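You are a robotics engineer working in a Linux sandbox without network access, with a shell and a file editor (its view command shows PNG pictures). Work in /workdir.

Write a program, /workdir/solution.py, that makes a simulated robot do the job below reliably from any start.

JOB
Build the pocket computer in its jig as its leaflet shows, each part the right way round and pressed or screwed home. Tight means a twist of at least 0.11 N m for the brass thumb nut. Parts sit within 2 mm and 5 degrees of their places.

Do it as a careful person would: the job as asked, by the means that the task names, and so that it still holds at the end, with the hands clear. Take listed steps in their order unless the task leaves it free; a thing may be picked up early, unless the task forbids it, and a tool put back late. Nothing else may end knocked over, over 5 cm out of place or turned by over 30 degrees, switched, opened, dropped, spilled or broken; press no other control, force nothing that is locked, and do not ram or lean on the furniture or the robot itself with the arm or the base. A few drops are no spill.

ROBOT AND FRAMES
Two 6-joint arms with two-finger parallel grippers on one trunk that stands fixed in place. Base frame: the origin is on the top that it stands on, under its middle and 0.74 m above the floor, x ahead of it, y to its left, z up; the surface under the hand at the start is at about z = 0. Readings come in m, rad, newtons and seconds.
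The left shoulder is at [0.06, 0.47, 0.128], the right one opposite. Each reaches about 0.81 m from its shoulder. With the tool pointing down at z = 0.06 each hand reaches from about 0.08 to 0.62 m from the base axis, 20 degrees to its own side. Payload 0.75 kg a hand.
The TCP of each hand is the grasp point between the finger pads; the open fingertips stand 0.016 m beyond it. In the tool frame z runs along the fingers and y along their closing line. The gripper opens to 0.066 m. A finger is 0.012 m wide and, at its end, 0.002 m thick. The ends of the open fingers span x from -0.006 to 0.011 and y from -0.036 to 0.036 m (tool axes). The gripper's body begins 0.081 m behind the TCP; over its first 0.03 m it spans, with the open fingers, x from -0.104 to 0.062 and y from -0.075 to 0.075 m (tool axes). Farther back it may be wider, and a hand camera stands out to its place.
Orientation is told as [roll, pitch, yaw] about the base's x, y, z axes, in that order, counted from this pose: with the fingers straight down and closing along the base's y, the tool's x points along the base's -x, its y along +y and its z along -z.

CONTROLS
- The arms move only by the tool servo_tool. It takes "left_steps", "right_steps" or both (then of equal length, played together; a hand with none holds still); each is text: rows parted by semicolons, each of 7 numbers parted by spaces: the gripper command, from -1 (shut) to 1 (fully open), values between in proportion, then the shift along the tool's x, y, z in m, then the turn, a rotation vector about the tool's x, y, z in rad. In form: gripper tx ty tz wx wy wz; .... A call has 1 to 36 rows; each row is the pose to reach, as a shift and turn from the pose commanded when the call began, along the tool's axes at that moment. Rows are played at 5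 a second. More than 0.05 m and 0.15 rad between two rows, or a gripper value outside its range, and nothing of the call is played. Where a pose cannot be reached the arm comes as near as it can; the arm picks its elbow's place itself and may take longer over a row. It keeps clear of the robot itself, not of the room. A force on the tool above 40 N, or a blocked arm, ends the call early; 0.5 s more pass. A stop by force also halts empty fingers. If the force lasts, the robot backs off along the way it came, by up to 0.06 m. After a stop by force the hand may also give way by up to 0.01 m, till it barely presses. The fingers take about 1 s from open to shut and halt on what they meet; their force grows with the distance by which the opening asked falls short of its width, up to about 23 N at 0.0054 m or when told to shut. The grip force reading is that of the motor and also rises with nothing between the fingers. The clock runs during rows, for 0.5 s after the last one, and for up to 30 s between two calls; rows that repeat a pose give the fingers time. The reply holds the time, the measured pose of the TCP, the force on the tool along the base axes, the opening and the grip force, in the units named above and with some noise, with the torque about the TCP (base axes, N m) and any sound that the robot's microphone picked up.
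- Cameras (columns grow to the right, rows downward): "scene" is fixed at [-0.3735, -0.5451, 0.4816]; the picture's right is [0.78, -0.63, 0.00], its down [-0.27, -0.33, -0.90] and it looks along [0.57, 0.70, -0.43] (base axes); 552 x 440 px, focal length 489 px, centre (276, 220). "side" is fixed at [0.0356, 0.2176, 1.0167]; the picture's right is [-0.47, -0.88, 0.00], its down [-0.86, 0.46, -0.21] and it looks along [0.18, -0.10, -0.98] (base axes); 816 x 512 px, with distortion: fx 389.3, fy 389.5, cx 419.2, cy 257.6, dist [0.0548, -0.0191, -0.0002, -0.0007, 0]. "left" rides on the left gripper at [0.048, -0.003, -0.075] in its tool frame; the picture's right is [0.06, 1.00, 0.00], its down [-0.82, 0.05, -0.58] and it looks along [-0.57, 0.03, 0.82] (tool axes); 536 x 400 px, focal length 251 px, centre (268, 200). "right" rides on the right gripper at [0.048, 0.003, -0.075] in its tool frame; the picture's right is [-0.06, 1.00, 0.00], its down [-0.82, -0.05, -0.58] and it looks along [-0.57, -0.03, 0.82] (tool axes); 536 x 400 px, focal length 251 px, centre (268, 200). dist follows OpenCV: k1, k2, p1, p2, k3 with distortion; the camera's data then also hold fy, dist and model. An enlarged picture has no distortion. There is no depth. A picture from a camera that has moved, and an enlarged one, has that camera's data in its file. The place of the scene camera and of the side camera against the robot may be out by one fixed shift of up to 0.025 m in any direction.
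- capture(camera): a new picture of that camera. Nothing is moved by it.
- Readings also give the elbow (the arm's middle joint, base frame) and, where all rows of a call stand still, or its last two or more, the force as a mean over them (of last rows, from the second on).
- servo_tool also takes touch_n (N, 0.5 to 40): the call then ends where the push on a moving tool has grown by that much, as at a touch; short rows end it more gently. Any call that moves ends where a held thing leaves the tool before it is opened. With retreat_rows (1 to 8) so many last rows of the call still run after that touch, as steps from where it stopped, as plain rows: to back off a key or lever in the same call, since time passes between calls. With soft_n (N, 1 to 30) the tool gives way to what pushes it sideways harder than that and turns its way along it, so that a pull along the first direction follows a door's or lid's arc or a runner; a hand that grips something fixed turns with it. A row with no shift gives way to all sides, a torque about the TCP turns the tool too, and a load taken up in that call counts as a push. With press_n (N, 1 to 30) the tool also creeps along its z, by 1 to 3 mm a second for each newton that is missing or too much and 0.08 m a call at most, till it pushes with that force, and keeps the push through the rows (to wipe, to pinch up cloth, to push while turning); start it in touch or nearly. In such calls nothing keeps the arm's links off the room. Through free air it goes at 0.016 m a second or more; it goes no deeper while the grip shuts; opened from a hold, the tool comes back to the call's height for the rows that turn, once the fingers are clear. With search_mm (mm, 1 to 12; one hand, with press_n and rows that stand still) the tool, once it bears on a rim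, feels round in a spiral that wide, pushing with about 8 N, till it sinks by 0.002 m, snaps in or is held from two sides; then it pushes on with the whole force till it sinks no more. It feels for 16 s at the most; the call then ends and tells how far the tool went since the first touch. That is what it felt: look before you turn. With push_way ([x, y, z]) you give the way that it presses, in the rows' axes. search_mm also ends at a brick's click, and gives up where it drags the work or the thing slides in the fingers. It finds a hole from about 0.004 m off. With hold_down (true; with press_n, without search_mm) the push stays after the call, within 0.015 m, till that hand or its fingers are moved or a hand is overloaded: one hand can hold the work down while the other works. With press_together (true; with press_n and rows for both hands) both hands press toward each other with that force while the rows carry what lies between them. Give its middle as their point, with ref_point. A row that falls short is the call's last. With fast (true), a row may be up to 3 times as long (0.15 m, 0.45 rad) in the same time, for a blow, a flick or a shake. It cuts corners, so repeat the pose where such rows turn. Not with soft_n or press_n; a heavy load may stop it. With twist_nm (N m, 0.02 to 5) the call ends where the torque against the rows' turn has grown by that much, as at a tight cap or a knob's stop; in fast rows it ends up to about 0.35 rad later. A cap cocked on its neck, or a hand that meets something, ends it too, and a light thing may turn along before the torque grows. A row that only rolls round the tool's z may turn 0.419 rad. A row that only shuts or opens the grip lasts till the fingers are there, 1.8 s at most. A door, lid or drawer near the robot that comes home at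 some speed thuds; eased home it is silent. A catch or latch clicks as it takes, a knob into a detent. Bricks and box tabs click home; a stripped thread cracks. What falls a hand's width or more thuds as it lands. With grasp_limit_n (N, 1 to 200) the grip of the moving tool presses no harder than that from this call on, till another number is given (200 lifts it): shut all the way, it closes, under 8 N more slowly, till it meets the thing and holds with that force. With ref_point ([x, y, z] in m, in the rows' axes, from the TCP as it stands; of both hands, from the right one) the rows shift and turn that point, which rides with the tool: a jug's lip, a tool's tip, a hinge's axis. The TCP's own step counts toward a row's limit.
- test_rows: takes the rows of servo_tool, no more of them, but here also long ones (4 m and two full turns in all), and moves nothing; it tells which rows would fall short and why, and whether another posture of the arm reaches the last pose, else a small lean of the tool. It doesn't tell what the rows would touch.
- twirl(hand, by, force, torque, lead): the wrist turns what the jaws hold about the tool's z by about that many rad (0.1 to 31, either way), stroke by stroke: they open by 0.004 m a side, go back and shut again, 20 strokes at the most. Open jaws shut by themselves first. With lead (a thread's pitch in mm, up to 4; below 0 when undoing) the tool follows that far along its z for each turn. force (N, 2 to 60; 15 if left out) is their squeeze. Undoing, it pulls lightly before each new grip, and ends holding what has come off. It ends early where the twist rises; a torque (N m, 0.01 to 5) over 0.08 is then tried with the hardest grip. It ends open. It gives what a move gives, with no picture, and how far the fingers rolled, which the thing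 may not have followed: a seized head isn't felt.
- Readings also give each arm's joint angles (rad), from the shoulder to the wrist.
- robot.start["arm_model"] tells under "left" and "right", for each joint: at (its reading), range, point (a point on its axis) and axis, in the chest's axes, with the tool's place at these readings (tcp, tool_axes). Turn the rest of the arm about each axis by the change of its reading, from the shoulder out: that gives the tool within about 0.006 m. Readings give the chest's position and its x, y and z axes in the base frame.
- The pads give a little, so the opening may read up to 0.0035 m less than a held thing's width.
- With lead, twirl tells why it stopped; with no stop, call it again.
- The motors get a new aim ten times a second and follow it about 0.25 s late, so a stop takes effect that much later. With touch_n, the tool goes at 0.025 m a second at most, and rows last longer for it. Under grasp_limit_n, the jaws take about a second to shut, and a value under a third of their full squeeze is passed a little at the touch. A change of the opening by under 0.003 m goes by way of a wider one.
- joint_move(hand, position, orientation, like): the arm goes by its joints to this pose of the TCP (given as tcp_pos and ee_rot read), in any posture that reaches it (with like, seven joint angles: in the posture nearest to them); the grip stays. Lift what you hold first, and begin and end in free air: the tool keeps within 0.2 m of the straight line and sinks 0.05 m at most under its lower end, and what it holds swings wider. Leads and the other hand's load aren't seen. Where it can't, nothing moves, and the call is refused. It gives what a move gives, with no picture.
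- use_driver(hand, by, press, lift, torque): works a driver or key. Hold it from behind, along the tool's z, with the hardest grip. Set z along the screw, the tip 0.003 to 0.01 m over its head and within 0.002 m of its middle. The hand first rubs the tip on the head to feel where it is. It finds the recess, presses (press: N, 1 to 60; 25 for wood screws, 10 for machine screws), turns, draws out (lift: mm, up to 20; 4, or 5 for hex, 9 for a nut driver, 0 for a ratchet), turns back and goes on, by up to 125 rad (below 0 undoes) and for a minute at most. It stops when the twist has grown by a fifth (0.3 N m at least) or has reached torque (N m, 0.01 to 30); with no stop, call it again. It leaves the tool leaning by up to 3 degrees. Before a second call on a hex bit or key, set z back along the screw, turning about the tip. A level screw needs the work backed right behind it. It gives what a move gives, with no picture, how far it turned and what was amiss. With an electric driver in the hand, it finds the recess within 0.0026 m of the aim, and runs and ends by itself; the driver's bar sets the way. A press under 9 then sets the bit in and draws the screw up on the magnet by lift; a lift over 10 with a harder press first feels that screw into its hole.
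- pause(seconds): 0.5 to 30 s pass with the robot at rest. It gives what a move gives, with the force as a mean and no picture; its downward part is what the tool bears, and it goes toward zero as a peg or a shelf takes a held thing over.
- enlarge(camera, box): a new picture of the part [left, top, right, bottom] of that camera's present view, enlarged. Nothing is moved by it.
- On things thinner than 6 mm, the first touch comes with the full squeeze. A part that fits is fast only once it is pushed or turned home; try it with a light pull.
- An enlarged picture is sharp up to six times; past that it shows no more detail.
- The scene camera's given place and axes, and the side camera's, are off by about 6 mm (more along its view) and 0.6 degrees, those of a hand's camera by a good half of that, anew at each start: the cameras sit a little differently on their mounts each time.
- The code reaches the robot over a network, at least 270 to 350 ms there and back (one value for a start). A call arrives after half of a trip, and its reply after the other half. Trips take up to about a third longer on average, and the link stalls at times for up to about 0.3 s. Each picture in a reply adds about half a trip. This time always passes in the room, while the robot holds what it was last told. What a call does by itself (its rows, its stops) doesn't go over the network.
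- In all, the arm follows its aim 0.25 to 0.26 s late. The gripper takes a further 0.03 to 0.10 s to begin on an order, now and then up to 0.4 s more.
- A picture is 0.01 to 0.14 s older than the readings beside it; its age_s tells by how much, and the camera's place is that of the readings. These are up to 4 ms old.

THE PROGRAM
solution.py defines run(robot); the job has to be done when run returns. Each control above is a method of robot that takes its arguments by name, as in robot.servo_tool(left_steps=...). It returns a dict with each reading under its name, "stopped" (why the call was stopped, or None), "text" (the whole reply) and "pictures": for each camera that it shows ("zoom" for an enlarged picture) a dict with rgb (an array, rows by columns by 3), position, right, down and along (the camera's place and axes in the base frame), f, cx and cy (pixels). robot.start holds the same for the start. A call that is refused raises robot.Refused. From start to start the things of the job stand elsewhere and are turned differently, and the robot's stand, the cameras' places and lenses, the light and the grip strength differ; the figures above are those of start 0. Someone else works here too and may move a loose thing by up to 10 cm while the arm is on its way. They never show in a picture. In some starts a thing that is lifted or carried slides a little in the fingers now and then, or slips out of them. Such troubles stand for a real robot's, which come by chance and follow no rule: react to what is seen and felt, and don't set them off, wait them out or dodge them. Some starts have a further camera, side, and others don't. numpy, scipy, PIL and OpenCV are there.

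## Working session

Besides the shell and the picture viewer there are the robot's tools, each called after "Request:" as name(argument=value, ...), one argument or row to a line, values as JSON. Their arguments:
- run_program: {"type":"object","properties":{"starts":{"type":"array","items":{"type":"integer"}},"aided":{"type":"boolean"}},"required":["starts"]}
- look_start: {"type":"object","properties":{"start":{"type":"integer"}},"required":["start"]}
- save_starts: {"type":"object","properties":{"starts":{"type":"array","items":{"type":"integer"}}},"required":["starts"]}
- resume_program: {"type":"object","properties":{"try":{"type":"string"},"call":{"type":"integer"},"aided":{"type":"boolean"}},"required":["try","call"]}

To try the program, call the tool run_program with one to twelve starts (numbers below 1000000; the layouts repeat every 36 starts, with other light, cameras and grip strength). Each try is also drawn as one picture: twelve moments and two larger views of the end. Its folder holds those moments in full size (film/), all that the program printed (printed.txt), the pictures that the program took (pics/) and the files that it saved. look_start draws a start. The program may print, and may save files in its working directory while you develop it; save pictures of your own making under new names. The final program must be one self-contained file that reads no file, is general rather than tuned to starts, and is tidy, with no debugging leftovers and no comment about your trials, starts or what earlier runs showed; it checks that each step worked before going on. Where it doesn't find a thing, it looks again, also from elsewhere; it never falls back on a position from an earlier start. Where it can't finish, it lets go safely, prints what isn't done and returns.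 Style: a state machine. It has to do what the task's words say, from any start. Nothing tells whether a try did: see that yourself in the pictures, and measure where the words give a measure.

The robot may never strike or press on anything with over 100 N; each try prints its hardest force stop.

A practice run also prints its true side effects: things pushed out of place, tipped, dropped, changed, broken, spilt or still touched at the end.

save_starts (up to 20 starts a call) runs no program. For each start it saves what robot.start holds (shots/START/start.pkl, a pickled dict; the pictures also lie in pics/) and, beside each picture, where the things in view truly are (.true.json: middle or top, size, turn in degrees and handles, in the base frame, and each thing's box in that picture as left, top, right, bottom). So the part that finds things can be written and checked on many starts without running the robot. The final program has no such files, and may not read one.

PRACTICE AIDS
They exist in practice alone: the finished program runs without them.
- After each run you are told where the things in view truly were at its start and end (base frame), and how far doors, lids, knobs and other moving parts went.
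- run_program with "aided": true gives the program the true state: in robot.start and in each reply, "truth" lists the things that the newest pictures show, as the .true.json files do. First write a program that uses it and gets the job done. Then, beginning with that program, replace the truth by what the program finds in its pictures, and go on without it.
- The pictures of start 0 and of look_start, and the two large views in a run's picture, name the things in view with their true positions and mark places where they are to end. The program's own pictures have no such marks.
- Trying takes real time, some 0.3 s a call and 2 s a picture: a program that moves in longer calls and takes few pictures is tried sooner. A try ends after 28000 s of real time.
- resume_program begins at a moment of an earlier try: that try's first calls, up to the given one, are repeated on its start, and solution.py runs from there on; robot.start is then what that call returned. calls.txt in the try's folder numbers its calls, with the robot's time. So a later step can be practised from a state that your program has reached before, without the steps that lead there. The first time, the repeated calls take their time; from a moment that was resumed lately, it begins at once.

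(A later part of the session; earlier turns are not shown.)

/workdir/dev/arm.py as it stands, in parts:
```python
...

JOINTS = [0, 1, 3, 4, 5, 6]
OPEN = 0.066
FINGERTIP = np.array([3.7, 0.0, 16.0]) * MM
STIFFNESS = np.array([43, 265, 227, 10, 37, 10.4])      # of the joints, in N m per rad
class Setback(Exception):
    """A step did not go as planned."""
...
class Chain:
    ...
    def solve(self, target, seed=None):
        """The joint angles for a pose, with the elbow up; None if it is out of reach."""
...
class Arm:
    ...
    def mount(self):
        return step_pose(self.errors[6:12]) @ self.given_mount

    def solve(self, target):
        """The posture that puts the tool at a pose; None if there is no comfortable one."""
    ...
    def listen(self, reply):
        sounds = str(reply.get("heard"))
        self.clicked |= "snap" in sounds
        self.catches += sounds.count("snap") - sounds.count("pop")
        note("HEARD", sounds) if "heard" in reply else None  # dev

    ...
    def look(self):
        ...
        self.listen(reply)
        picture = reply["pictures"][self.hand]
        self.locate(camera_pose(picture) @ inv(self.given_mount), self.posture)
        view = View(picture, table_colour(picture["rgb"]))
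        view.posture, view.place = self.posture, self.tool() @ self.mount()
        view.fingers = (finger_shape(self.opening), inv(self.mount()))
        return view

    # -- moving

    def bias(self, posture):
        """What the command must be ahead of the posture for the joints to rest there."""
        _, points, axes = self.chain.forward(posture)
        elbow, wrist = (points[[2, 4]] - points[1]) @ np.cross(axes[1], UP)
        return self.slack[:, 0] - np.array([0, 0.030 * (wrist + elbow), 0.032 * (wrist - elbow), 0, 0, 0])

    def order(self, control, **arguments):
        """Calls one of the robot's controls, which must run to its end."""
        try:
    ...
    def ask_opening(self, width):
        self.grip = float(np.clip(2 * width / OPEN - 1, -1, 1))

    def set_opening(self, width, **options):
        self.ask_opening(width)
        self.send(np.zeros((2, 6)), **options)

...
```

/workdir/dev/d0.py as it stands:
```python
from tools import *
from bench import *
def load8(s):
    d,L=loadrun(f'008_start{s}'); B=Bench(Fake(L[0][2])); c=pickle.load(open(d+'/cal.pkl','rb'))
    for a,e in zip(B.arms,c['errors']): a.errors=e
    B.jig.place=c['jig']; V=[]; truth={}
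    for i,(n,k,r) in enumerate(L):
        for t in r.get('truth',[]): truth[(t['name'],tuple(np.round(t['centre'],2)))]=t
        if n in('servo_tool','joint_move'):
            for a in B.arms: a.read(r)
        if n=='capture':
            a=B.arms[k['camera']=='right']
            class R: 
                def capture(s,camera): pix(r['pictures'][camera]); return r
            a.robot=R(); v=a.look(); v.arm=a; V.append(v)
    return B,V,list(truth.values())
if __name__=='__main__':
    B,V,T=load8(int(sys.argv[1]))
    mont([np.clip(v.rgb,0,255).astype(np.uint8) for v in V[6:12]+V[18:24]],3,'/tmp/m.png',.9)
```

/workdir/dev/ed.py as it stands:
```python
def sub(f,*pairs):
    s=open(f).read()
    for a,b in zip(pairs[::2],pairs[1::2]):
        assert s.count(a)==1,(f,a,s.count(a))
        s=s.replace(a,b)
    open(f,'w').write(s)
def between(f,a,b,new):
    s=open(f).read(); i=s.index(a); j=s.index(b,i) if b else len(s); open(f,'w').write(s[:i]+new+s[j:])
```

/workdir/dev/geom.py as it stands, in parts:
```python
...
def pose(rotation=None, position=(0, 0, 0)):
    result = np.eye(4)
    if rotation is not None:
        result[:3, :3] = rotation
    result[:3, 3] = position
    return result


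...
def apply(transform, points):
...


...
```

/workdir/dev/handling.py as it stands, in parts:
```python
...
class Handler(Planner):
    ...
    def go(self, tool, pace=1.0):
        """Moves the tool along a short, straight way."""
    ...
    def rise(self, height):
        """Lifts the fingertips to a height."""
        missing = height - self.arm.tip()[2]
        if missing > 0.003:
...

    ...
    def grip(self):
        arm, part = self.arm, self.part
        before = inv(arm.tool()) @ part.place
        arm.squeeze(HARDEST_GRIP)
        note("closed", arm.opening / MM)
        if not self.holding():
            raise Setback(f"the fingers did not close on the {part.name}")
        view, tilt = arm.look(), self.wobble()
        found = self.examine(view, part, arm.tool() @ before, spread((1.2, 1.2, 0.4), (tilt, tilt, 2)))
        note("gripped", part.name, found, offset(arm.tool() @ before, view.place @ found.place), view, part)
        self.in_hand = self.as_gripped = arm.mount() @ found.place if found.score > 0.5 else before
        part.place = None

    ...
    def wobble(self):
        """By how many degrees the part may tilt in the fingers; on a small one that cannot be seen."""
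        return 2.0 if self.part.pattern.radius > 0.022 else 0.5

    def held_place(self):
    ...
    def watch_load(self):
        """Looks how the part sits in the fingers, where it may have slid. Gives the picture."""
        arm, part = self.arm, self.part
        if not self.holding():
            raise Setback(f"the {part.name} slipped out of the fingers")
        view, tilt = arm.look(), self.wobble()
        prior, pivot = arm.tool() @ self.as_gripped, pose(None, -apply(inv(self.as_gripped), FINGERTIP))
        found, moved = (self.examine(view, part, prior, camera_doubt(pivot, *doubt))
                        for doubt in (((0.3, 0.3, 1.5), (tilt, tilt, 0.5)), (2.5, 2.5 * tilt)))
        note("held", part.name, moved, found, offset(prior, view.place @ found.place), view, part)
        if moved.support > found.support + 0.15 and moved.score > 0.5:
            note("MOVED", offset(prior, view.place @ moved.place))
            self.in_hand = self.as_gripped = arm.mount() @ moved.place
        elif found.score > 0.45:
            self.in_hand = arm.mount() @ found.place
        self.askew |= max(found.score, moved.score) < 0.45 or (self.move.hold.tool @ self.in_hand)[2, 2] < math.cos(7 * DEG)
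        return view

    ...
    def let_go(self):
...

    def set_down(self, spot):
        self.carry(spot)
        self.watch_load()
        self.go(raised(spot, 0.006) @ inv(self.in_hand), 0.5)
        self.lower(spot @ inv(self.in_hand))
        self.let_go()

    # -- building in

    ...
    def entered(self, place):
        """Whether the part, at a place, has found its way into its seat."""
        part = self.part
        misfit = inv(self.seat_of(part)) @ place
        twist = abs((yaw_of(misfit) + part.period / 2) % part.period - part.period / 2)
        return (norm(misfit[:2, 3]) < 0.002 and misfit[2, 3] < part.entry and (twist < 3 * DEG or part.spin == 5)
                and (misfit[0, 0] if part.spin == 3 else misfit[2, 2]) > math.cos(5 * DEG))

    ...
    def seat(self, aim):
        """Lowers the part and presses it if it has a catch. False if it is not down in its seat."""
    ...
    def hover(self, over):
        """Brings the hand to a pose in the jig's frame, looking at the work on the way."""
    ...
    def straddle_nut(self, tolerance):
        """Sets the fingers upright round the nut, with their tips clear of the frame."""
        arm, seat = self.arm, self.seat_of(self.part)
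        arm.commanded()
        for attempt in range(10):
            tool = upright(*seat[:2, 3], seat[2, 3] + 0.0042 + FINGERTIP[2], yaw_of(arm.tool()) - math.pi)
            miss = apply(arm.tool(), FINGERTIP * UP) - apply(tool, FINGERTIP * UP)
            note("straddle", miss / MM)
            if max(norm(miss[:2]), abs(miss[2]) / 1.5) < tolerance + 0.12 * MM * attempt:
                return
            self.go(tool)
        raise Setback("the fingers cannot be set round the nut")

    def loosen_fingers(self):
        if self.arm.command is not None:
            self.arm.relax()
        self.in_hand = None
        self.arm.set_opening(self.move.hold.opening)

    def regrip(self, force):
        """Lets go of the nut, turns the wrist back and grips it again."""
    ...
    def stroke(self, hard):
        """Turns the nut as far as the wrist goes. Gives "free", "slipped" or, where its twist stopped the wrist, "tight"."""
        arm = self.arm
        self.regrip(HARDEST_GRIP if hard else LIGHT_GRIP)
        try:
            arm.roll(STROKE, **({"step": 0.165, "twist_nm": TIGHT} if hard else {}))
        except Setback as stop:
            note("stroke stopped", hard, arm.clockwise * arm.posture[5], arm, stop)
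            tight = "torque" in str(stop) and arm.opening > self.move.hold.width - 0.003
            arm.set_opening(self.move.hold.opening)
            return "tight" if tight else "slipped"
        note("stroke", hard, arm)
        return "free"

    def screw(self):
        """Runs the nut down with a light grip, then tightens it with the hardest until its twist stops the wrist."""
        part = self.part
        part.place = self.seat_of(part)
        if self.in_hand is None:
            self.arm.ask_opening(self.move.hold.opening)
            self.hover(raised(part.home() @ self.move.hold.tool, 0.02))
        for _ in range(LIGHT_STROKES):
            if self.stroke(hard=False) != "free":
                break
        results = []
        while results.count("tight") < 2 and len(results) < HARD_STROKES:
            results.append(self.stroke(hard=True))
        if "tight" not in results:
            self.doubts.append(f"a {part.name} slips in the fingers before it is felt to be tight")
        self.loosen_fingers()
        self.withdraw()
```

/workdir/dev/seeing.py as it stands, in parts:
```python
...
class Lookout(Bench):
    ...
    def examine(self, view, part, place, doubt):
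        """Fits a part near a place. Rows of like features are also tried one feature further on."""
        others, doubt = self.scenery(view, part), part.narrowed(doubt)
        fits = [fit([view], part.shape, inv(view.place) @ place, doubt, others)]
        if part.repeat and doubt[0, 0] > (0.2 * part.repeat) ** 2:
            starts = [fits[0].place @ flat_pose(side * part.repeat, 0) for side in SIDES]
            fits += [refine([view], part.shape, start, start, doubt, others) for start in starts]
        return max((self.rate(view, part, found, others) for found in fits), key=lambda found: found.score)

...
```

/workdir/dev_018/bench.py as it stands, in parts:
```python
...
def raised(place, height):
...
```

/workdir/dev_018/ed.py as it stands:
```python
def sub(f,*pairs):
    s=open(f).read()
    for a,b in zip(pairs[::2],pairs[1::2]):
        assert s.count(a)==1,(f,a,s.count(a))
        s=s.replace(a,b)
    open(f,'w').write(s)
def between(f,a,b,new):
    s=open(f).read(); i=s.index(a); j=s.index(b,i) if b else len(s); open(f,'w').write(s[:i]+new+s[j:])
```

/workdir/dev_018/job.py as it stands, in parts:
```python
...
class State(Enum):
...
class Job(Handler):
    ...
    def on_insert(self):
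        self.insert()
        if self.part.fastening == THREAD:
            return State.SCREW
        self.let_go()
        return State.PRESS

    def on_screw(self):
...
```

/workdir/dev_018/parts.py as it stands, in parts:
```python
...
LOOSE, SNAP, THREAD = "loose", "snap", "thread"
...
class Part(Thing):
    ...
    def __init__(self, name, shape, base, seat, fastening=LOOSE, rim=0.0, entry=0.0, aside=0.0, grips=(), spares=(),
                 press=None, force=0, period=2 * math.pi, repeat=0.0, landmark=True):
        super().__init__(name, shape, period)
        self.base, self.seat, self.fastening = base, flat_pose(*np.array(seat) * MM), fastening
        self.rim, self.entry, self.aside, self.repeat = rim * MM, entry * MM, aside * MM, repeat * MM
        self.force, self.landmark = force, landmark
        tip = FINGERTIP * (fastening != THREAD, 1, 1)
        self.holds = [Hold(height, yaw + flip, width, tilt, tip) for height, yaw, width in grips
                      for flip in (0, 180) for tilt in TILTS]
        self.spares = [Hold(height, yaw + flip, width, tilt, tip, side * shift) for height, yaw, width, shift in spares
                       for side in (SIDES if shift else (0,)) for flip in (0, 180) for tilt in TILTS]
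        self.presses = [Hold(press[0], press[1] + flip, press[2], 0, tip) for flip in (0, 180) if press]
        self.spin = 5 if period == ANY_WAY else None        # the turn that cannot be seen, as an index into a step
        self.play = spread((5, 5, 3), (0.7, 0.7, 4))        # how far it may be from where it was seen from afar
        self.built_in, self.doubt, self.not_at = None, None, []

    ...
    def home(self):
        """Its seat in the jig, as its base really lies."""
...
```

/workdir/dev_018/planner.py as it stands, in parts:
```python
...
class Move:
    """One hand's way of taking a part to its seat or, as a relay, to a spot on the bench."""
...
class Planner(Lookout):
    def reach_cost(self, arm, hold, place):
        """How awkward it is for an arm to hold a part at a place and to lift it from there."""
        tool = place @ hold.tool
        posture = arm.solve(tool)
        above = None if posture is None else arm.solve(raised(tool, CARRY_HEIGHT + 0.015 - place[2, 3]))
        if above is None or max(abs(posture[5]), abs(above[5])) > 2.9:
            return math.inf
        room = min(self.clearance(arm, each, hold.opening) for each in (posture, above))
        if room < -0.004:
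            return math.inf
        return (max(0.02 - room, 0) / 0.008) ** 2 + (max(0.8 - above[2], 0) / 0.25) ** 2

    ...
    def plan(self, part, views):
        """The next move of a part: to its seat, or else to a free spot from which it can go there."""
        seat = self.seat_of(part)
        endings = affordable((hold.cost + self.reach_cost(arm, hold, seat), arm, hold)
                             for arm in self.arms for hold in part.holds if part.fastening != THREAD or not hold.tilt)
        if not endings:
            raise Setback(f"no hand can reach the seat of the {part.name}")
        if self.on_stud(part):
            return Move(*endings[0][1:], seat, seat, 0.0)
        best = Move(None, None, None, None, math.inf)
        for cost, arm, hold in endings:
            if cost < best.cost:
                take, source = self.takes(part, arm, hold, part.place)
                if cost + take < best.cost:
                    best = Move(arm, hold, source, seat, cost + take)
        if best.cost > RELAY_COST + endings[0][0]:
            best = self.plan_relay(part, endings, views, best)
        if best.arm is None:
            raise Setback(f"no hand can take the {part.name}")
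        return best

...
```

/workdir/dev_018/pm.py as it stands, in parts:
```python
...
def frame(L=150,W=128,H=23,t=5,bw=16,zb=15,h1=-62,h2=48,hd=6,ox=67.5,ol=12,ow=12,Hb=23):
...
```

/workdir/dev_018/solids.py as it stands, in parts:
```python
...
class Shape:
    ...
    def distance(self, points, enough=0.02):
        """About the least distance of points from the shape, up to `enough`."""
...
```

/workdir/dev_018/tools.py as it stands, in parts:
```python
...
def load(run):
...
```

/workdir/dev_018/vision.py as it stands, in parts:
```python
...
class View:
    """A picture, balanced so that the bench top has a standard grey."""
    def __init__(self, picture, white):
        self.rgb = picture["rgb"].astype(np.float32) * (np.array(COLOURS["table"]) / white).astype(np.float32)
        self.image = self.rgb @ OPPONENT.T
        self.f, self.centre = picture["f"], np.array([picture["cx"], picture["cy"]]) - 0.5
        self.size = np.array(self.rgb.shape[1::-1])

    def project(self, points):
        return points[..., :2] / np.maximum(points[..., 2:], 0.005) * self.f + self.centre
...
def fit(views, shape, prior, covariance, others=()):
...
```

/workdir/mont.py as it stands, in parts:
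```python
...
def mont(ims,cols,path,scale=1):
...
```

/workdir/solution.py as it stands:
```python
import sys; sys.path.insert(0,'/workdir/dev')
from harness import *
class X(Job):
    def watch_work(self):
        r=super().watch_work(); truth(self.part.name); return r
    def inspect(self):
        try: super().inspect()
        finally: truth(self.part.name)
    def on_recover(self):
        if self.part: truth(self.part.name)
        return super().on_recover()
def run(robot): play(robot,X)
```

```bash
cd /workdir/dev; python - <<'E'
from ed import *
sub('vision.py','''        self.size = np.array(self.rgb.shape[1::-1])
''','''        self.size = np.array(self.rgb.shape[1::-1])
        self.white, self.close_ups = white, []
''')
sub('arm.py','''    # -- moving

''','''    def enlarge(self, view, points):
        """Adds to a picture a close-up of points that are given in the tool's frame."""
        pixels = view.project(apply(inv(self.mount()), points))
        size = view.size * np.clip((np.ptp(pixels, axis=0) / view.size).max(), 1 / 6, 1)
        corner = np.clip((pixels.min(0) + pixels.max(0) - size) / 2, 0, view.size - size)
        reply = self.robot.enlarge(camera=self.hand, box=np.r_[corner, corner + size].astype(int).tolist())
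        self.listen(reply)
        view.close_ups.append(View(reply["pictures"]["zoom"], view.white))

    # -- moving

''')
sub('seeing.py','''        fits = [fit([view], part.shape, inv(view.place) @ place, doubt, others)]''','''        fits = [fit([view] + view.close_ups, part.shape, inv(view.place) @ place, doubt, others)]''')
sub('parts.py','''        self.force, self.landmark = force, landmark
''','''        self.force, self.landmark, self.small = force, landmark, self.pattern.radius < 0.022
''')
sub('handling.py','''        view, tilt = arm.look(), self.wobble()
        found = self.examine(view, part, arm.tool() @ before''','''        view, tilt = self.look_at_load(before), self.wobble()
        found = self.examine(view, part, arm.tool() @ before''',
'''        return 2.0 if self.part.pattern.radius > 0.022 else 0.5
''','''        return 0.5 if self.part.small else 2.0

    def look_at_load(self, in_hand):
        """A picture of the held part. A small one gets a close-up, in which its size tells its distance."""
        view = self.arm.look()
        if self.part.small:
            self.arm.enlarge(view, apply(in_hand, self.part.shape.corners))
        return view
''',
'''        view, tilt = arm.look(), self.wobble()
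        prior, pivot''','''        view, tilt = self.look_at_load(self.in_hand), self.wobble()
        prior, pivot''',
'''((0.3, 0.3, 1.5), (tilt, tilt, 0.5))''','''((1.0, 0.3, 1.0), (tilt, tilt, 0.5))''',
'''norm(misfit[:2, 3]) < 0.002 and misfit[2, 3] < part.entry''','''norm(misfit[:2, 3]) < 0.003 and misfit[2, 3] < part.entry''',
'''                return
            self.go(tool)
        raise Setback("the fingers cannot''','''                return
            if norm(miss[:2]) > 0.0035:
                self.rise(seat[2, 3] + 0.015)
                tool = raised(tool, 0.011)
            self.go(tool)
        raise Setback("the fingers cannot''',
'''arm.opening > self.move.hold.width - 0.003''','''arm.opening > self.move.hold.width - 0.004''',
'''        if self.in_hand is None:
            self.arm.ask_opening(self.move.hold.opening)
            self.hover(raised(part.home() @ self.move.hold.tool, 0.02))
''','''        self.arm.ask_opening(self.move.hold.opening)
        self.hover(raised(part.home() @ self.move.hold.tool, 0.02))
''','''        self.in_hand = None
        self.arm.set_opening(self.move.hold.opening)

    def regrip''','''        self.arm.set_opening(self.move.hold.opening)

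    def regrip''')
sub('job.py','''        if self.part.fastening == THREAD:
            return State.SCREW
        self.let_go()
        return State.PRESS
''','''        self.let_go()
        return State.PLAN if self.part.fastening == THREAD else State.PRESS
''')
sub('planner.py','''            return Move(*endings[0][1:], seat, seat, 0.0)''','''            _, arm, hold = min(endings, key=lambda option: option[0] - option[1].solve(seat @ option[2].tool)[ELBOW])
            return Move(arm, hold, seat, seat, 0.0)''',
'''max(0.8 - above[2], 0)''','''max(0.8 - above[ELBOW], 0)''')
sub('arm.py','''JOINTS = [0, 1, 3, 4, 5, 6]
''','''JOINTS = [0, 1, 3, 4, 5, 6]
ELBOW = 2               # its angle is small when the arm is stretched, and the hand is then unsteady
''')
E
grep -n "camera_doubt(pivot" -B3 -A8 handling.py
```

```text
151-            raise Setback(f"the {part.name} slipped out of the fingers")
152-        view, tilt = self.look_at_load(self.in_hand), self.wobble()
153-        prior, pivot = arm.tool() @ self.as_gripped, pose(None, -apply(inv(self.as_gripped), FINGERTIP))
154:        found, moved = (self.examine(view, part, prior, camera_doubt(pivot, *doubt))
155-                        for doubt in (((1.0, 0.3, 1.0), (tilt, tilt, 0.5)), (2.5, 2.5 * tilt)))
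156-        note("held", part.name, moved, found, offset(prior, view.place @ found.place), view, part)
157-        if moved.support > found.support + 0.15 and moved.score > 0.5:
158-            note("MOVED", offset(prior, view.place @ moved.place))
159-            self.in_hand = self.as_gripped = arm.mount() @ moved.place
160-        elif found.score > 0.45:
161-            self.in_hand = arm.mount() @ found.place
162-        self.askew |= max(found.score, moved.score) < 0.45 or (self.move.hold.tool @ self.in_hand)[2, 2] < math.cos(7 * DEG)
```

```bash
cd /workdir/dev; python - <<'E'
from ed import *
sub('handling.py','''pose(None, -apply(inv(self.as_gripped), FINGERTIP))''','''pose(None, -FINGERTIP) @ self.as_gripped''')
E
cat d6.py; cat ../tab.py; ./../show.sh 017_start32 '.' 200 | tail -32; ls ../runs/017_start32/pics | wc -l
```

```text
import d0,json
from d0 import *
from planner import *
def truthbench(s):
    d=pickle.load(open(f'/workdir/shots/{s}/start.pkl','rb')); T={}
    for f in glob.glob(f'/workdir/shots/{s}/pics/*.true.json'):
        for t in json.load(open(f))['things']: T[(t['name'],tuple(t['centre']))]=t
    T=list(T.values()); B=Planner(Fake(d))
    sh=[t for t in T if t['name']=='back shell']
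    B.jig.place=flat_pose(*(sh[0]['centre'][:2] if sh else (.245 if s!=14 else .195,0)),0,-90*DEG)
    lf=[t for t in T if t['name']=='pocket computer leaflet']; B.known=bool(sh and lf)
    B.leaflet.place=flat_pose(*lf[0]['centre'][:2],0,lf[0]['yaw']*DEG)@flat_pose(0,-.0995) if lf else B.jig.place@flat_pose(0,.22)
    for p in B.parts:
        t=[t for t in T if t['name']==p.name and not t.get('used')]
        if t: t[0]['used']=1; p.place=flat_pose(*t[0]['centre'][:2],max(t[0]['centre'][2]-.009,0)*('cell' in p.name),t[0]['yaw']*DEG)
    return B
class Wide(View):
    def __init__(s):
        im=np.full((400,400,3),180,np.uint8); View.__init__(s,dict(rgb=im,f=1000,cx=200,cy=200),np.array([180.]*3)); s.place=pose(np.diag([1.,-1,-1]),(.25,0,3))
if __name__=='__main__':
  for s in map(int,sys.argv[1:]):
    B=truthbench(s)
    if not B.known: continue
    t0=time.time(); o=[]
    for p in B.parts:
        if p.place is None: o.append('?'); continue
        txt=p.name.split()[-1][:4]+':'
        for k in range(3):
            try: m=B.plan(p,[Wide()])
            except Setback as e: txt+='FAIL'; break
            room=B.clearance(m.arm,m.arm.solve(m.source@m.hold.tool),m.hold.opening)
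            txt+=(f'<r{room*1e3:.0f}>' if room<.015 else '')+m.arm.hand[0].upper()+(f'{m.hold.tilt}' if m.hold.tilt else '')+(f'[{m.cost:.1f}]' if m.cost>1.5 else '')
            if not m.relay: break
            p.place=m.target; txt+=f'>({m.target[0,3]:.2f},{m.target[1,3]:.2f})'
        p.built_in=p.seat; o+=[txt]*(len(txt)>6)
    print(s,B.jig.place[:2,3],' '.join(o),f'{time.time()-t0:.0f}s',flush=True)
import json,glob,pickle,os
for s in range(36):
    d=pickle.load(open(f'shots/{s}/start.pkl','rb'))
    T={}
    for f in glob.glob(f'shots/{s}/pics/*.true.json'):
        for t in json.load(open(f))['things']:
            T[(t['name'],tuple(t['centre']))]=t
    print('==',s,list(d['pictures']), d['left_tcp_pos'],d['right_tcp_pos'], d['arm_model']['left']['point'][0], d['pictures']['scene']['position'], d['pictures'].get('side',{}).get('position'))
    print('   '+'; '.join(f"{k[0]} {k[1][0]:.3f},{k[1][1]:.3f},{k[1][2]:.3f} y{t['yaw']:.0f}"+(f" t{t['tilt']}" if t['tilt'] else '') for k,t in sorted(T.items()) if 'banana' not in k[0]))
8cat: /workdir/runs/017_start32/out.txt: No such file or directory
```

```bash
cd /workdir/dev; python d6.py $(seq 0 35) 2>&1 | cut -c1-260; cat ../runs/017_start32/printed.txt | cut -c1-200 | head -40; cat ../runs/017_start32/solution.py
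```

```text
0 [0.24 0.15] boar:R[2.9]>(0.14,-0.06)L modu:R[2.9]>(0.12,0.07)L spea:R[3.0]>(0.18,-0.00)L unit:L-10 6s
1 [0.24 0.  ] cell:L10 cell:<r12>L 1s
2 [0.24 0.  ]  1s
3 [0.24 0.1 ] boar:R10 modu:R[2.8]>(0.12,0.07)L sink:<r11>L-10[2.0] spea:R10 cell:L10 unit:R10 3s
4 [0.24 0.  ] modu:R[3.8]>(0.13,-0.05)L cell:L20[4.5]>(0.13,0.06)L cell:<r12>L10[1.7] 3s
5 [0.24 0.  ] cell:<r5>R-30[9.7]>(0.13,-0.05)L 2s
6 [0.24 0.  ]  1s
9 [0.24 0.  ]  1s
10 [0.24 0.  ] modu:R10 cell:L-10[2.2] 1s
12 [0.24 0.  ] spea:R-10 nut:<r7>L[2.7] 4s
13 [0.24 0.  ]  1s
16 [0.24 0.  ]  1s
17 [0.24 0.  ]  1s
18 [0.24 0.  ] spea:<r8>R10[2.9] cell:R-10 4s
19 [0.24 0.  ] cell:R-10 nut:<r12>R 1s
20 [0.24 0.  ] cell:<r13>R-10 1s
21 [0.24 0.  ] boar:<r2>R20[10.1]>(0.11,-0.10)R modu:R10[4.1]>(0.12,0.07)L cell:<r14>R 3s
22 [0.24 0.  ] unit:<r7>R10[3.1] 2s
26 [0.24 0.  ]  1s
27 [0.24 0.  ]  1s
28 [0.24 0.1 ] boar:R10 modu:R[2.7]>(0.14,-0.04)L sink:L10 nut:R[2.7]>(0.13,0.06)L unit:R10 4s
29 [0.24 0.05] modu:R10[1.7] cell:L-30[6.1]>(0.13,0.07)L nut:R[2.7]>(0.13,-0.04)L 4s
30 [0.2 0.1] boar:R10 modu:R[3.1]>(0.18,-0.06)L nut:R[2.8]>(0.13,-0.04)L unit:R-10 4s
31 [0.24 0.1 ] modu:R[2.8]>(0.13,0.06)L sink:R20[2.8] spea:<r14>R10[1.6] nut:R[2.7]>(0.20,-0.04)L unit:R10 6s
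32 [0.24 0.  ] modu:FAIL cell:<r9>L-20[6.3]>(0.13,0.07)L cell:R10 3s
33 [0.24 0.  ] cell:L[3.6]>(0.13,0.07)L 2s
34 [0.24 0.05] modu:R10[1.7] sink:R10 cell:L20[2.8] nut:R[2.7]>(0.13,0.06)L 4s
35 [0.24 0.  ]  1s
-47 right hand would fall short: row 2, 3 (row 2: the arm would meet the robot's body; short by 0.009 m and 0.0 rad; no clear posture reaches the last pose from here)
-39 right hand would fall short: row 2, 3 (row 2: the arm would meet the robot's body; short by 0.035 m and 0.0 rad; no clear posture reaches the last pose from here)
-23 right hand would fall short: row 3 (row 3: the arm would meet the robot's body; short by 0.058 m and 0.0 rad; no clear posture reaches the last pose from here; it does with the tool turned by [-0.
-40 right hand would fall short: row 2, 3 (row 2: the arm would meet the robot's body; short by 0.039 m and 0.0 rad; no clear posture reaches the last pose from here)
-6 right hand would fall short: row 3 (row 3: the arm would meet the robot's body; short by 0.042 m and 0.0 rad; no clear posture reaches the last pose from here; it does with the tool turned by [-0.1
-50 right hand would fall short: row 2, 3 (row 2: the arm would meet the robot's body; short by 0.01 m and 0.0 rad; no clear posture reaches the last pose from here)
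536
import sys; sys.path.insert(0,'/workdir/dev')
from harness import *
def run(robot):
    B=Job(robot); a=B.arms[1]; rng=np.random.default_rng(1); out=[]
    a.glide([a.solve(upright(.22,-.30,.12))])
    cmd=a.commanded()
    for k in range(900):
        ang=rng.uniform(20,110)*DEG; r=rng.uniform(.09,.2); p=np.array([.06+r*math.cos(ang),-.47+r*math.sin(ang),.016])
        yaw=rng.uniform(-math.pi,math.pi); tilt=rng.choice([0,10,20,30,40,-10,-20,-30,-40])*DEG
        R=turn((0,0,yaw))@turn((0,tilt,0))@TOOL_DOWN
        T=pose(R,p); q=a.solve(T)
        if q is None: continue
        w=rng.choice([.0,.025,.04,.06]); room=B.clearance(a,q,w)
        if not -.05<room<.025: continue
        mid=pose(R,(.24,-.28,.12))
        rows=";".join(" ".join(f"{v:.5f}" for v in (2*w/OPEN-1,*pose_step(inv(cmd)@X))) for X in (mid,raised(T,.08),T))
        try: t=robot.test_rows(right_steps=rows)['text']
        except robot.Refused as e: t='REF '+str(e)
        out.append((T,q,w,room,t))
    pickle.dump(out,open('tr.pkl','wb'))
    for o in out[:6]: print(round(o[3]*1e3),o[4][:400])
    print(len(out))
```

```bash
cd /workdir; python - <<'E'
import json,glob,pickle,cv2,numpy as np
from mont import mont
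s=32
for f in glob.glob(f'shots/{s}/pics/*.true.json'):
    for t in json.load(open(f))['things']:
        if 'proc' in t['name']: print(f,t)
ims=[cv2.imread(f)[:,:,::-1].copy() for f in sorted(glob.glob(f'shots/{s}/pics/*.png')) if 'left' not in f]
print([i.shape for i in ims]); mont(ims,2,'/tmp/m.png',1)
# all parts near an arm's foot, over all layouts
for s in range(36):
    T={}
    for f in glob.glob(f'shots/{s}/pics/*.true.json'):
        for t in json.load(open(f))['things']: T[(t['name'],tuple(t['centre']))]=t
    names=[k[0] for k in T]
    near=[(k[0][-8:],round(min(np.hypot(k[1][0]-.06,abs(k[1][1])-.47),9),3),t['yaw']) for k,t in T.items() if np.hypot(k[1][0]-.06,abs(k[1][1])-.47)<.17 and 'banana' not in k[0]]
    n=sum(any(w in x for w in('main board','processor','heat sink','speaker','lithium','middle frame','thumb nut','screen unit','keyboard unit')) for x in names)
    print(s,n,near,end=' | ')
E
```

```text
shots/32/pics/000_side.true.json {'name': 'processor module', 'centre': [0.099, -0.36, 0.004], 'size': [0.044, 0.03, 0.008], 'yaw': 122.0, 'tilt': 0, 'foot_top_z': [0.0, 0.008], 'box': [491, 447, 521, 469]}
shots/32/pics/000_scene.true.json {'name': 'processor module', 'centre': [0.099, -0.36, 0.004], 'size': [0.044, 0.03, 0.008], 'yaw': 122.0, 'tilt': 0, 'foot_top_z': [0.0, 0.008], 'box': [251, 201, 271, 208]}
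shots/32/pics/000_right.true.json {'name': 'processor module', 'centre': [0.099, -0.36, 0.004], 'size': [0.044, 0.03, 0.008], 'yaw': 122.0, 'tilt': 0, 'foot_top_z': [0.0, 0.008]}
shots/32/pics/000_left.true.json {'name': 'processor module', 'centre': [0.099, -0.36, 0.004], 'size': [0.044, 0.03, 0.008], 'yaw': 122.0, 'tilt': 0, 'foot_top_z': [0.0, 0.008]}
[(400, 536, 3), (440, 552, 3), (512, 816, 3)]
0 11 [] | 1 11 [] | 2 11 [] | 3 11 [] | 4 11 [('r module', np.float64(0.165), -159.0)] | 5 11 [] | 6 11 [] | 7 11 [] | 8 11 [('eat sink', np.float64(0.131), 53.0)] | 9 11 [] | 10 11 [] | 11 11 [] | 12 11 [] | 13 11 [] | 14 11 [('humb nut', np.float64(0.149), 177.0)] | 15 11 [(' speaker', np.float64(0.169), 158.0)] | 16 11 [] | 17 11 [] | 18 11 [(' speaker', np.float64(0.13), 125.0)] | 19 11 [] | 20 11 [] | 21 11 [('in board', np.float64(0.163), 160.0)] | 22 11 [] | 23 11 [] | 24 11 [] | 25 11 [('eat sink', np.float64(0.17), 93.0)] | 26 11 [] | 27 11 [] | 28 11 [] | 29 11 [] | 30 11 [] | 31 11 [(' speaker', np.float64(0.141), 124.0)] | 32 11 [('r module', np.float64(0.117), 122.0)] | 33 11 [] | 34 11 [] | 35 11 [] | 
```

View /tmp/m.png

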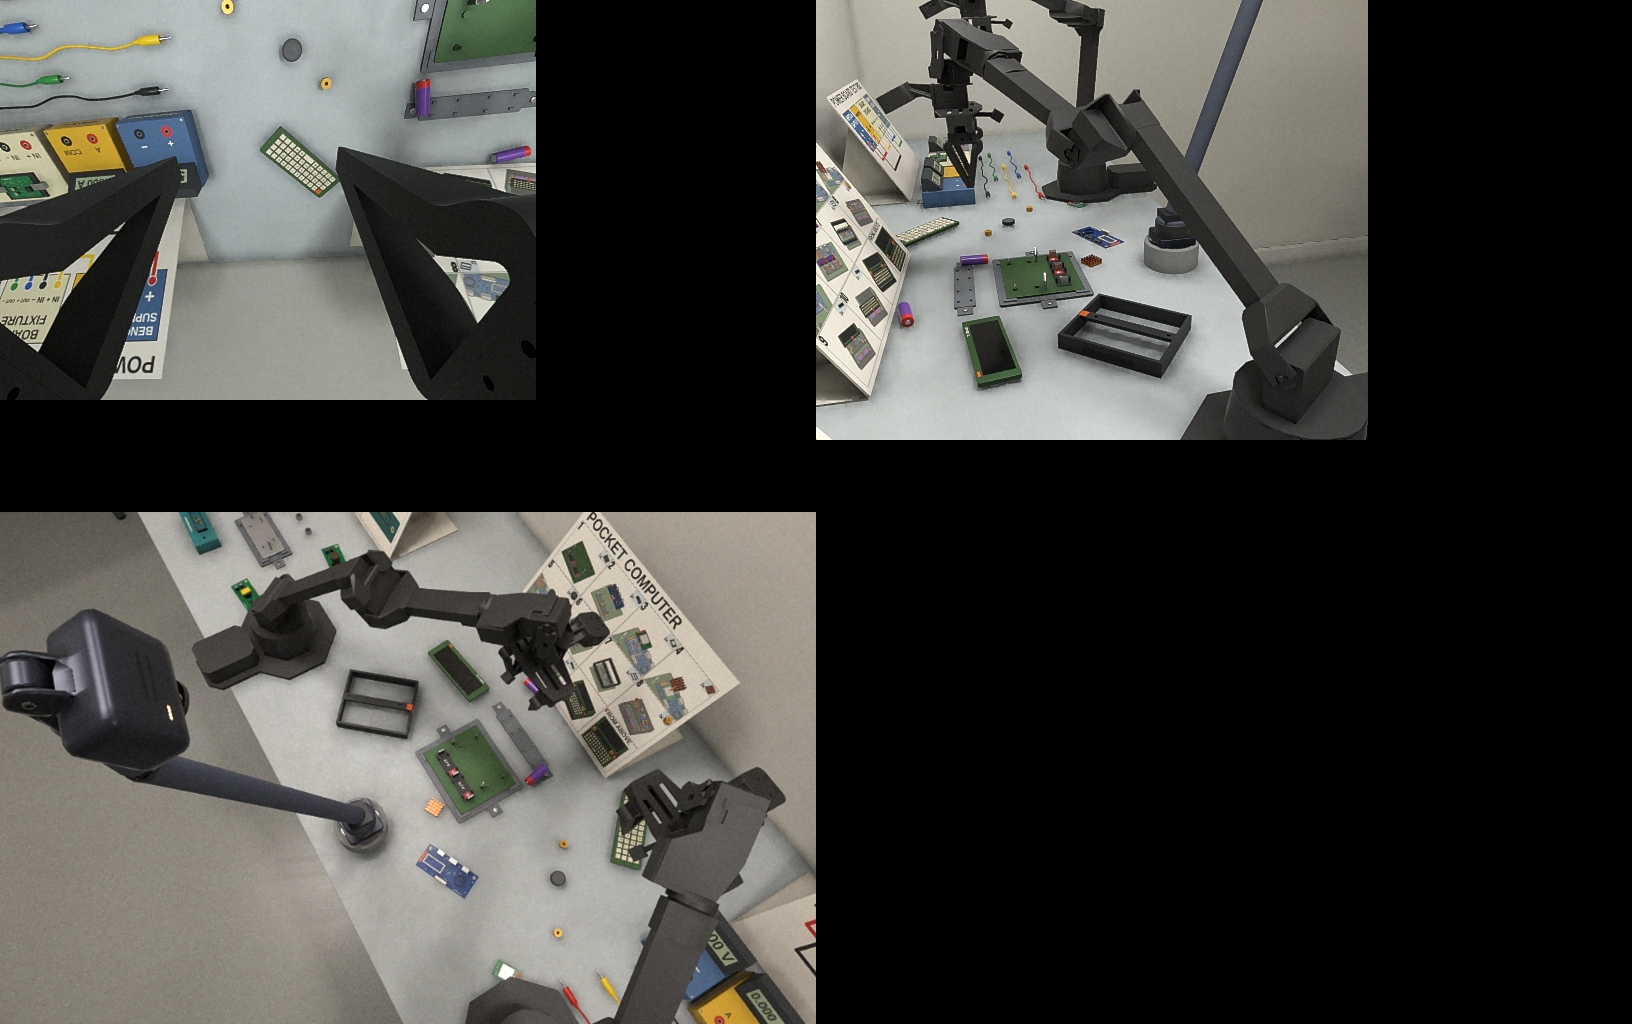

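```bash
cd /workdir; ls; ls dev; wc -l dev/{geom,solids,vision,models,arm,finder,bench,parts,seeing,planner,handling,job}.py; cat solution.py; cat dev/harness.py
```

```text
__pycache__
dev
dev_018
ds
mont.py
ovm.py
pics
runs
shots
show.sh
solution.py
start0
tab.py
__pycache__
arm.py
b1.py
b2.py
b3.py
b4.py
ba.py
base.py
bench.py
d0.py
d1.py
d2.py
d3.py
d4.py
d5.py
d6.py
d7.py
d8.py
ds.py
e1.py
e2.py
ed.py
finder.py
g1.py
geom.py
handling.py
harness.py
job.py
kin.py
l1.py
l2.py
l3.py
l4.py
l5.py
lg.py
m1.py
m2.py
models.py
n1.py
n2.py
n3.py
n4.py
n5.py
old
parts.py
planner.py
plot.py
pm.py
rec.py
s1.py
s2.py
s3.py
s4.py
s5.py
s6.py
seeing.py
sol_log.py
sol_screwexp.py
solids.py
t1.py
t2.py
t3.py
t4.py
tools.py
tr.py
vision.py
    74 dev/geom.py
   118 dev/solids.py
   173 dev/vision.py
   120 dev/models.py
   278 dev/arm.py
   119 dev/finder.py
   212 dev/bench.py
    97 dev/parts.py
   166 dev/seeing.py
   137 dev/planner.py
   413 dev/handling.py
   197 dev/job.py
  2104 total
import sys; sys.path.insert(0,'/workdir/dev')
from harness import *
class X(Job):
    def watch_work(self):
        r=super().watch_work(); truth(self.part.name); return r
    def inspect(self):
        try: super().inspect()
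        finally: truth(self.part.name)
    def on_recover(self):
        if self.part: truth(self.part.name)
        return super().on_recover()
def run(robot): play(robot,X)
"""dev only: logging, overlays, checkpoints"""
import copy,sys,os,pickle,time,glob,traceback
from base import Log
from job import *
from tools import draw,save
np.set_printoptions(precision=2,suppress=True,linewidth=200)
class H:
    out=None; robot=None; B=None; n=0; pics=True; ck=(State.PLAN,State.INSERT,State.SCREW,State.RECOVER)
def fmt(w):
    if isinstance(w,Arm):
        r=w.reply; return f"F{np.array(r.get(w.hand+'_mean force',r[w.hand+'_force'])).round(0)} Mz {r[w.hand+'_moment'][2]} w{w.opening/MM:.1f}"
    if isinstance(w,Fit): return f"[{getattr(w,'score',0):.2f} s{w.support:.2f} n{w.count} l{getattr(w,'like',0):.2f} v{getattr(w,'shown',0):.2f} f{getattr(w,'facing',0):.1f}]"
    if isinstance(w,(float,np.floating)): return f'{w:.2f}'
    return str(w)
def note(*words):
    words=list(words); tag=''
    if len(words)>2 and isinstance(words[-2],View):
        what=words.pop(); view=words.pop()
        if H.pics:
            if isinstance(what,Part): f=[w for w in words if isinstance(w,Fit)][-1]; what=(what.shape,f.place,H.B.scenery(view,what))
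            H.n+=1; tag=f' o{H.n:03d}'; os.makedirs('ov',exist_ok=True)
            cv2.imwrite(f'ov/{H.n:03d}.jpg',draw(view,[what[:2]],2,what[2])[:,:,::-1],[1,88])
    if words[0]=='STATE' and words[1] in H.ck: checkpoint(words[1])
    print(f'#{len(H.robot.log)-1+H.base}',*map(fmt,words),tag,file=H.out,flush=True)
def say(arm,tag=''):
    r=arm.reply; h=arm.hand
    note(tag,'F',np.array(r.get(h+'_mean force',r[h+'_force'])),'M',np.array(r[h+'_moment']),'w',arm.opening/MM,'|',r['stopped'],'|',extra(r))
def extra(r):
    return ' / '.join(l for l in r['text'].split('\n') if l and not l.startswith(('left_','right_','time_s','chest')))
def truth(name=None):
    for c in H.robot.log[::-1]:
        T=c[2].get('truth')
        if T: break
    else: return
    if isinstance(T,dict): T=T.get('things',T)
    note('truth',[(t['name'][-8:],t["centre"],t["foot_top_z"],t["yaw"],t['tilt']) for t in T if t['name']==name])
def checkpoint(state):
    B=H.B; views=B.views
    for a in B.arms: a.robot=None
    os.makedirs('ck',exist_ok=True); n=len(H.robot.log)-1+H.base
    if views and getattr(H,'saved',None) is not views:
        H.saved=views; H.vfile=os.path.abspath(f'ck/views{n}.pkl'); 
        small=[]
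        for v in views:
            w=copy.copy(v); w.rgb=v.rgb.astype(np.float16); w.image=None; small.append(w)
        pickle.dump(small,open(H.vfile,'wb'))
    B.views=getattr(H,'vfile',None); cls=B.__class__; B.__class__=Job
    pickle.dump((n,state,B),open(f'ck/{n}.pkl','wb'))
    B.views=views; B.__class__=cls
    for a in B.arms: a.robot=H.robot
def play(robot,cls=Job,prepare=None):
    """fresh start, or the state checkpointed at the moment resumed"""
    H.robot=robot=Log(robot); H.out=open('out.txt','w'); H.base=0
    for m in list(sys.modules.values()):
        if getattr(m,'note',None) is not None and '/workdir/dev' in (getattr(m,'__file__','') or '') and m.__name__!='harness': m.note=note
    try:
        if not os.path.exists('/workdir/resume.txt'): B,state=cls(robot),State.CALIBRATE
        else:
            H.base,state,B=pickle.load(open(open('/workdir/resume.txt').read().strip(),'rb'))
            B.__class__=cls; H.vfile=B.views; B.views=H.saved=pickle.load(open(B.views,'rb'))
            for v in B.views: v.rgb=v.rgb.astype(np.float32); v.image=v.rgb@OPPONENT.T
            for a in B.arms: a.robot=robot; a.__dict__.setdefault('clicked',False); a.__dict__.setdefault('catches',0)
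            for p,q in zip([B.shell]+B.parts,kit()):
                for k,v in q.__dict__.items():
                    if k not in('place','doubt','built_in','base'): setattr(p,k,v)
            B.rebuild()
            for a in B.arms:
                q=a.posture; a.read(robot.start)
                if abs(q-a.posture).max()>.03: a.command=None; note('resume mismatch',a.hand,q,a.posture)
        H.B=B
        if prepare: state=prepare(B,state) or state
        B.run(state)
    except Exception: note(traceback.format_exc()); print('CRASH')
    finally: note('END cpu',time.process_time()); H.robot.save(); H.out.close()
```

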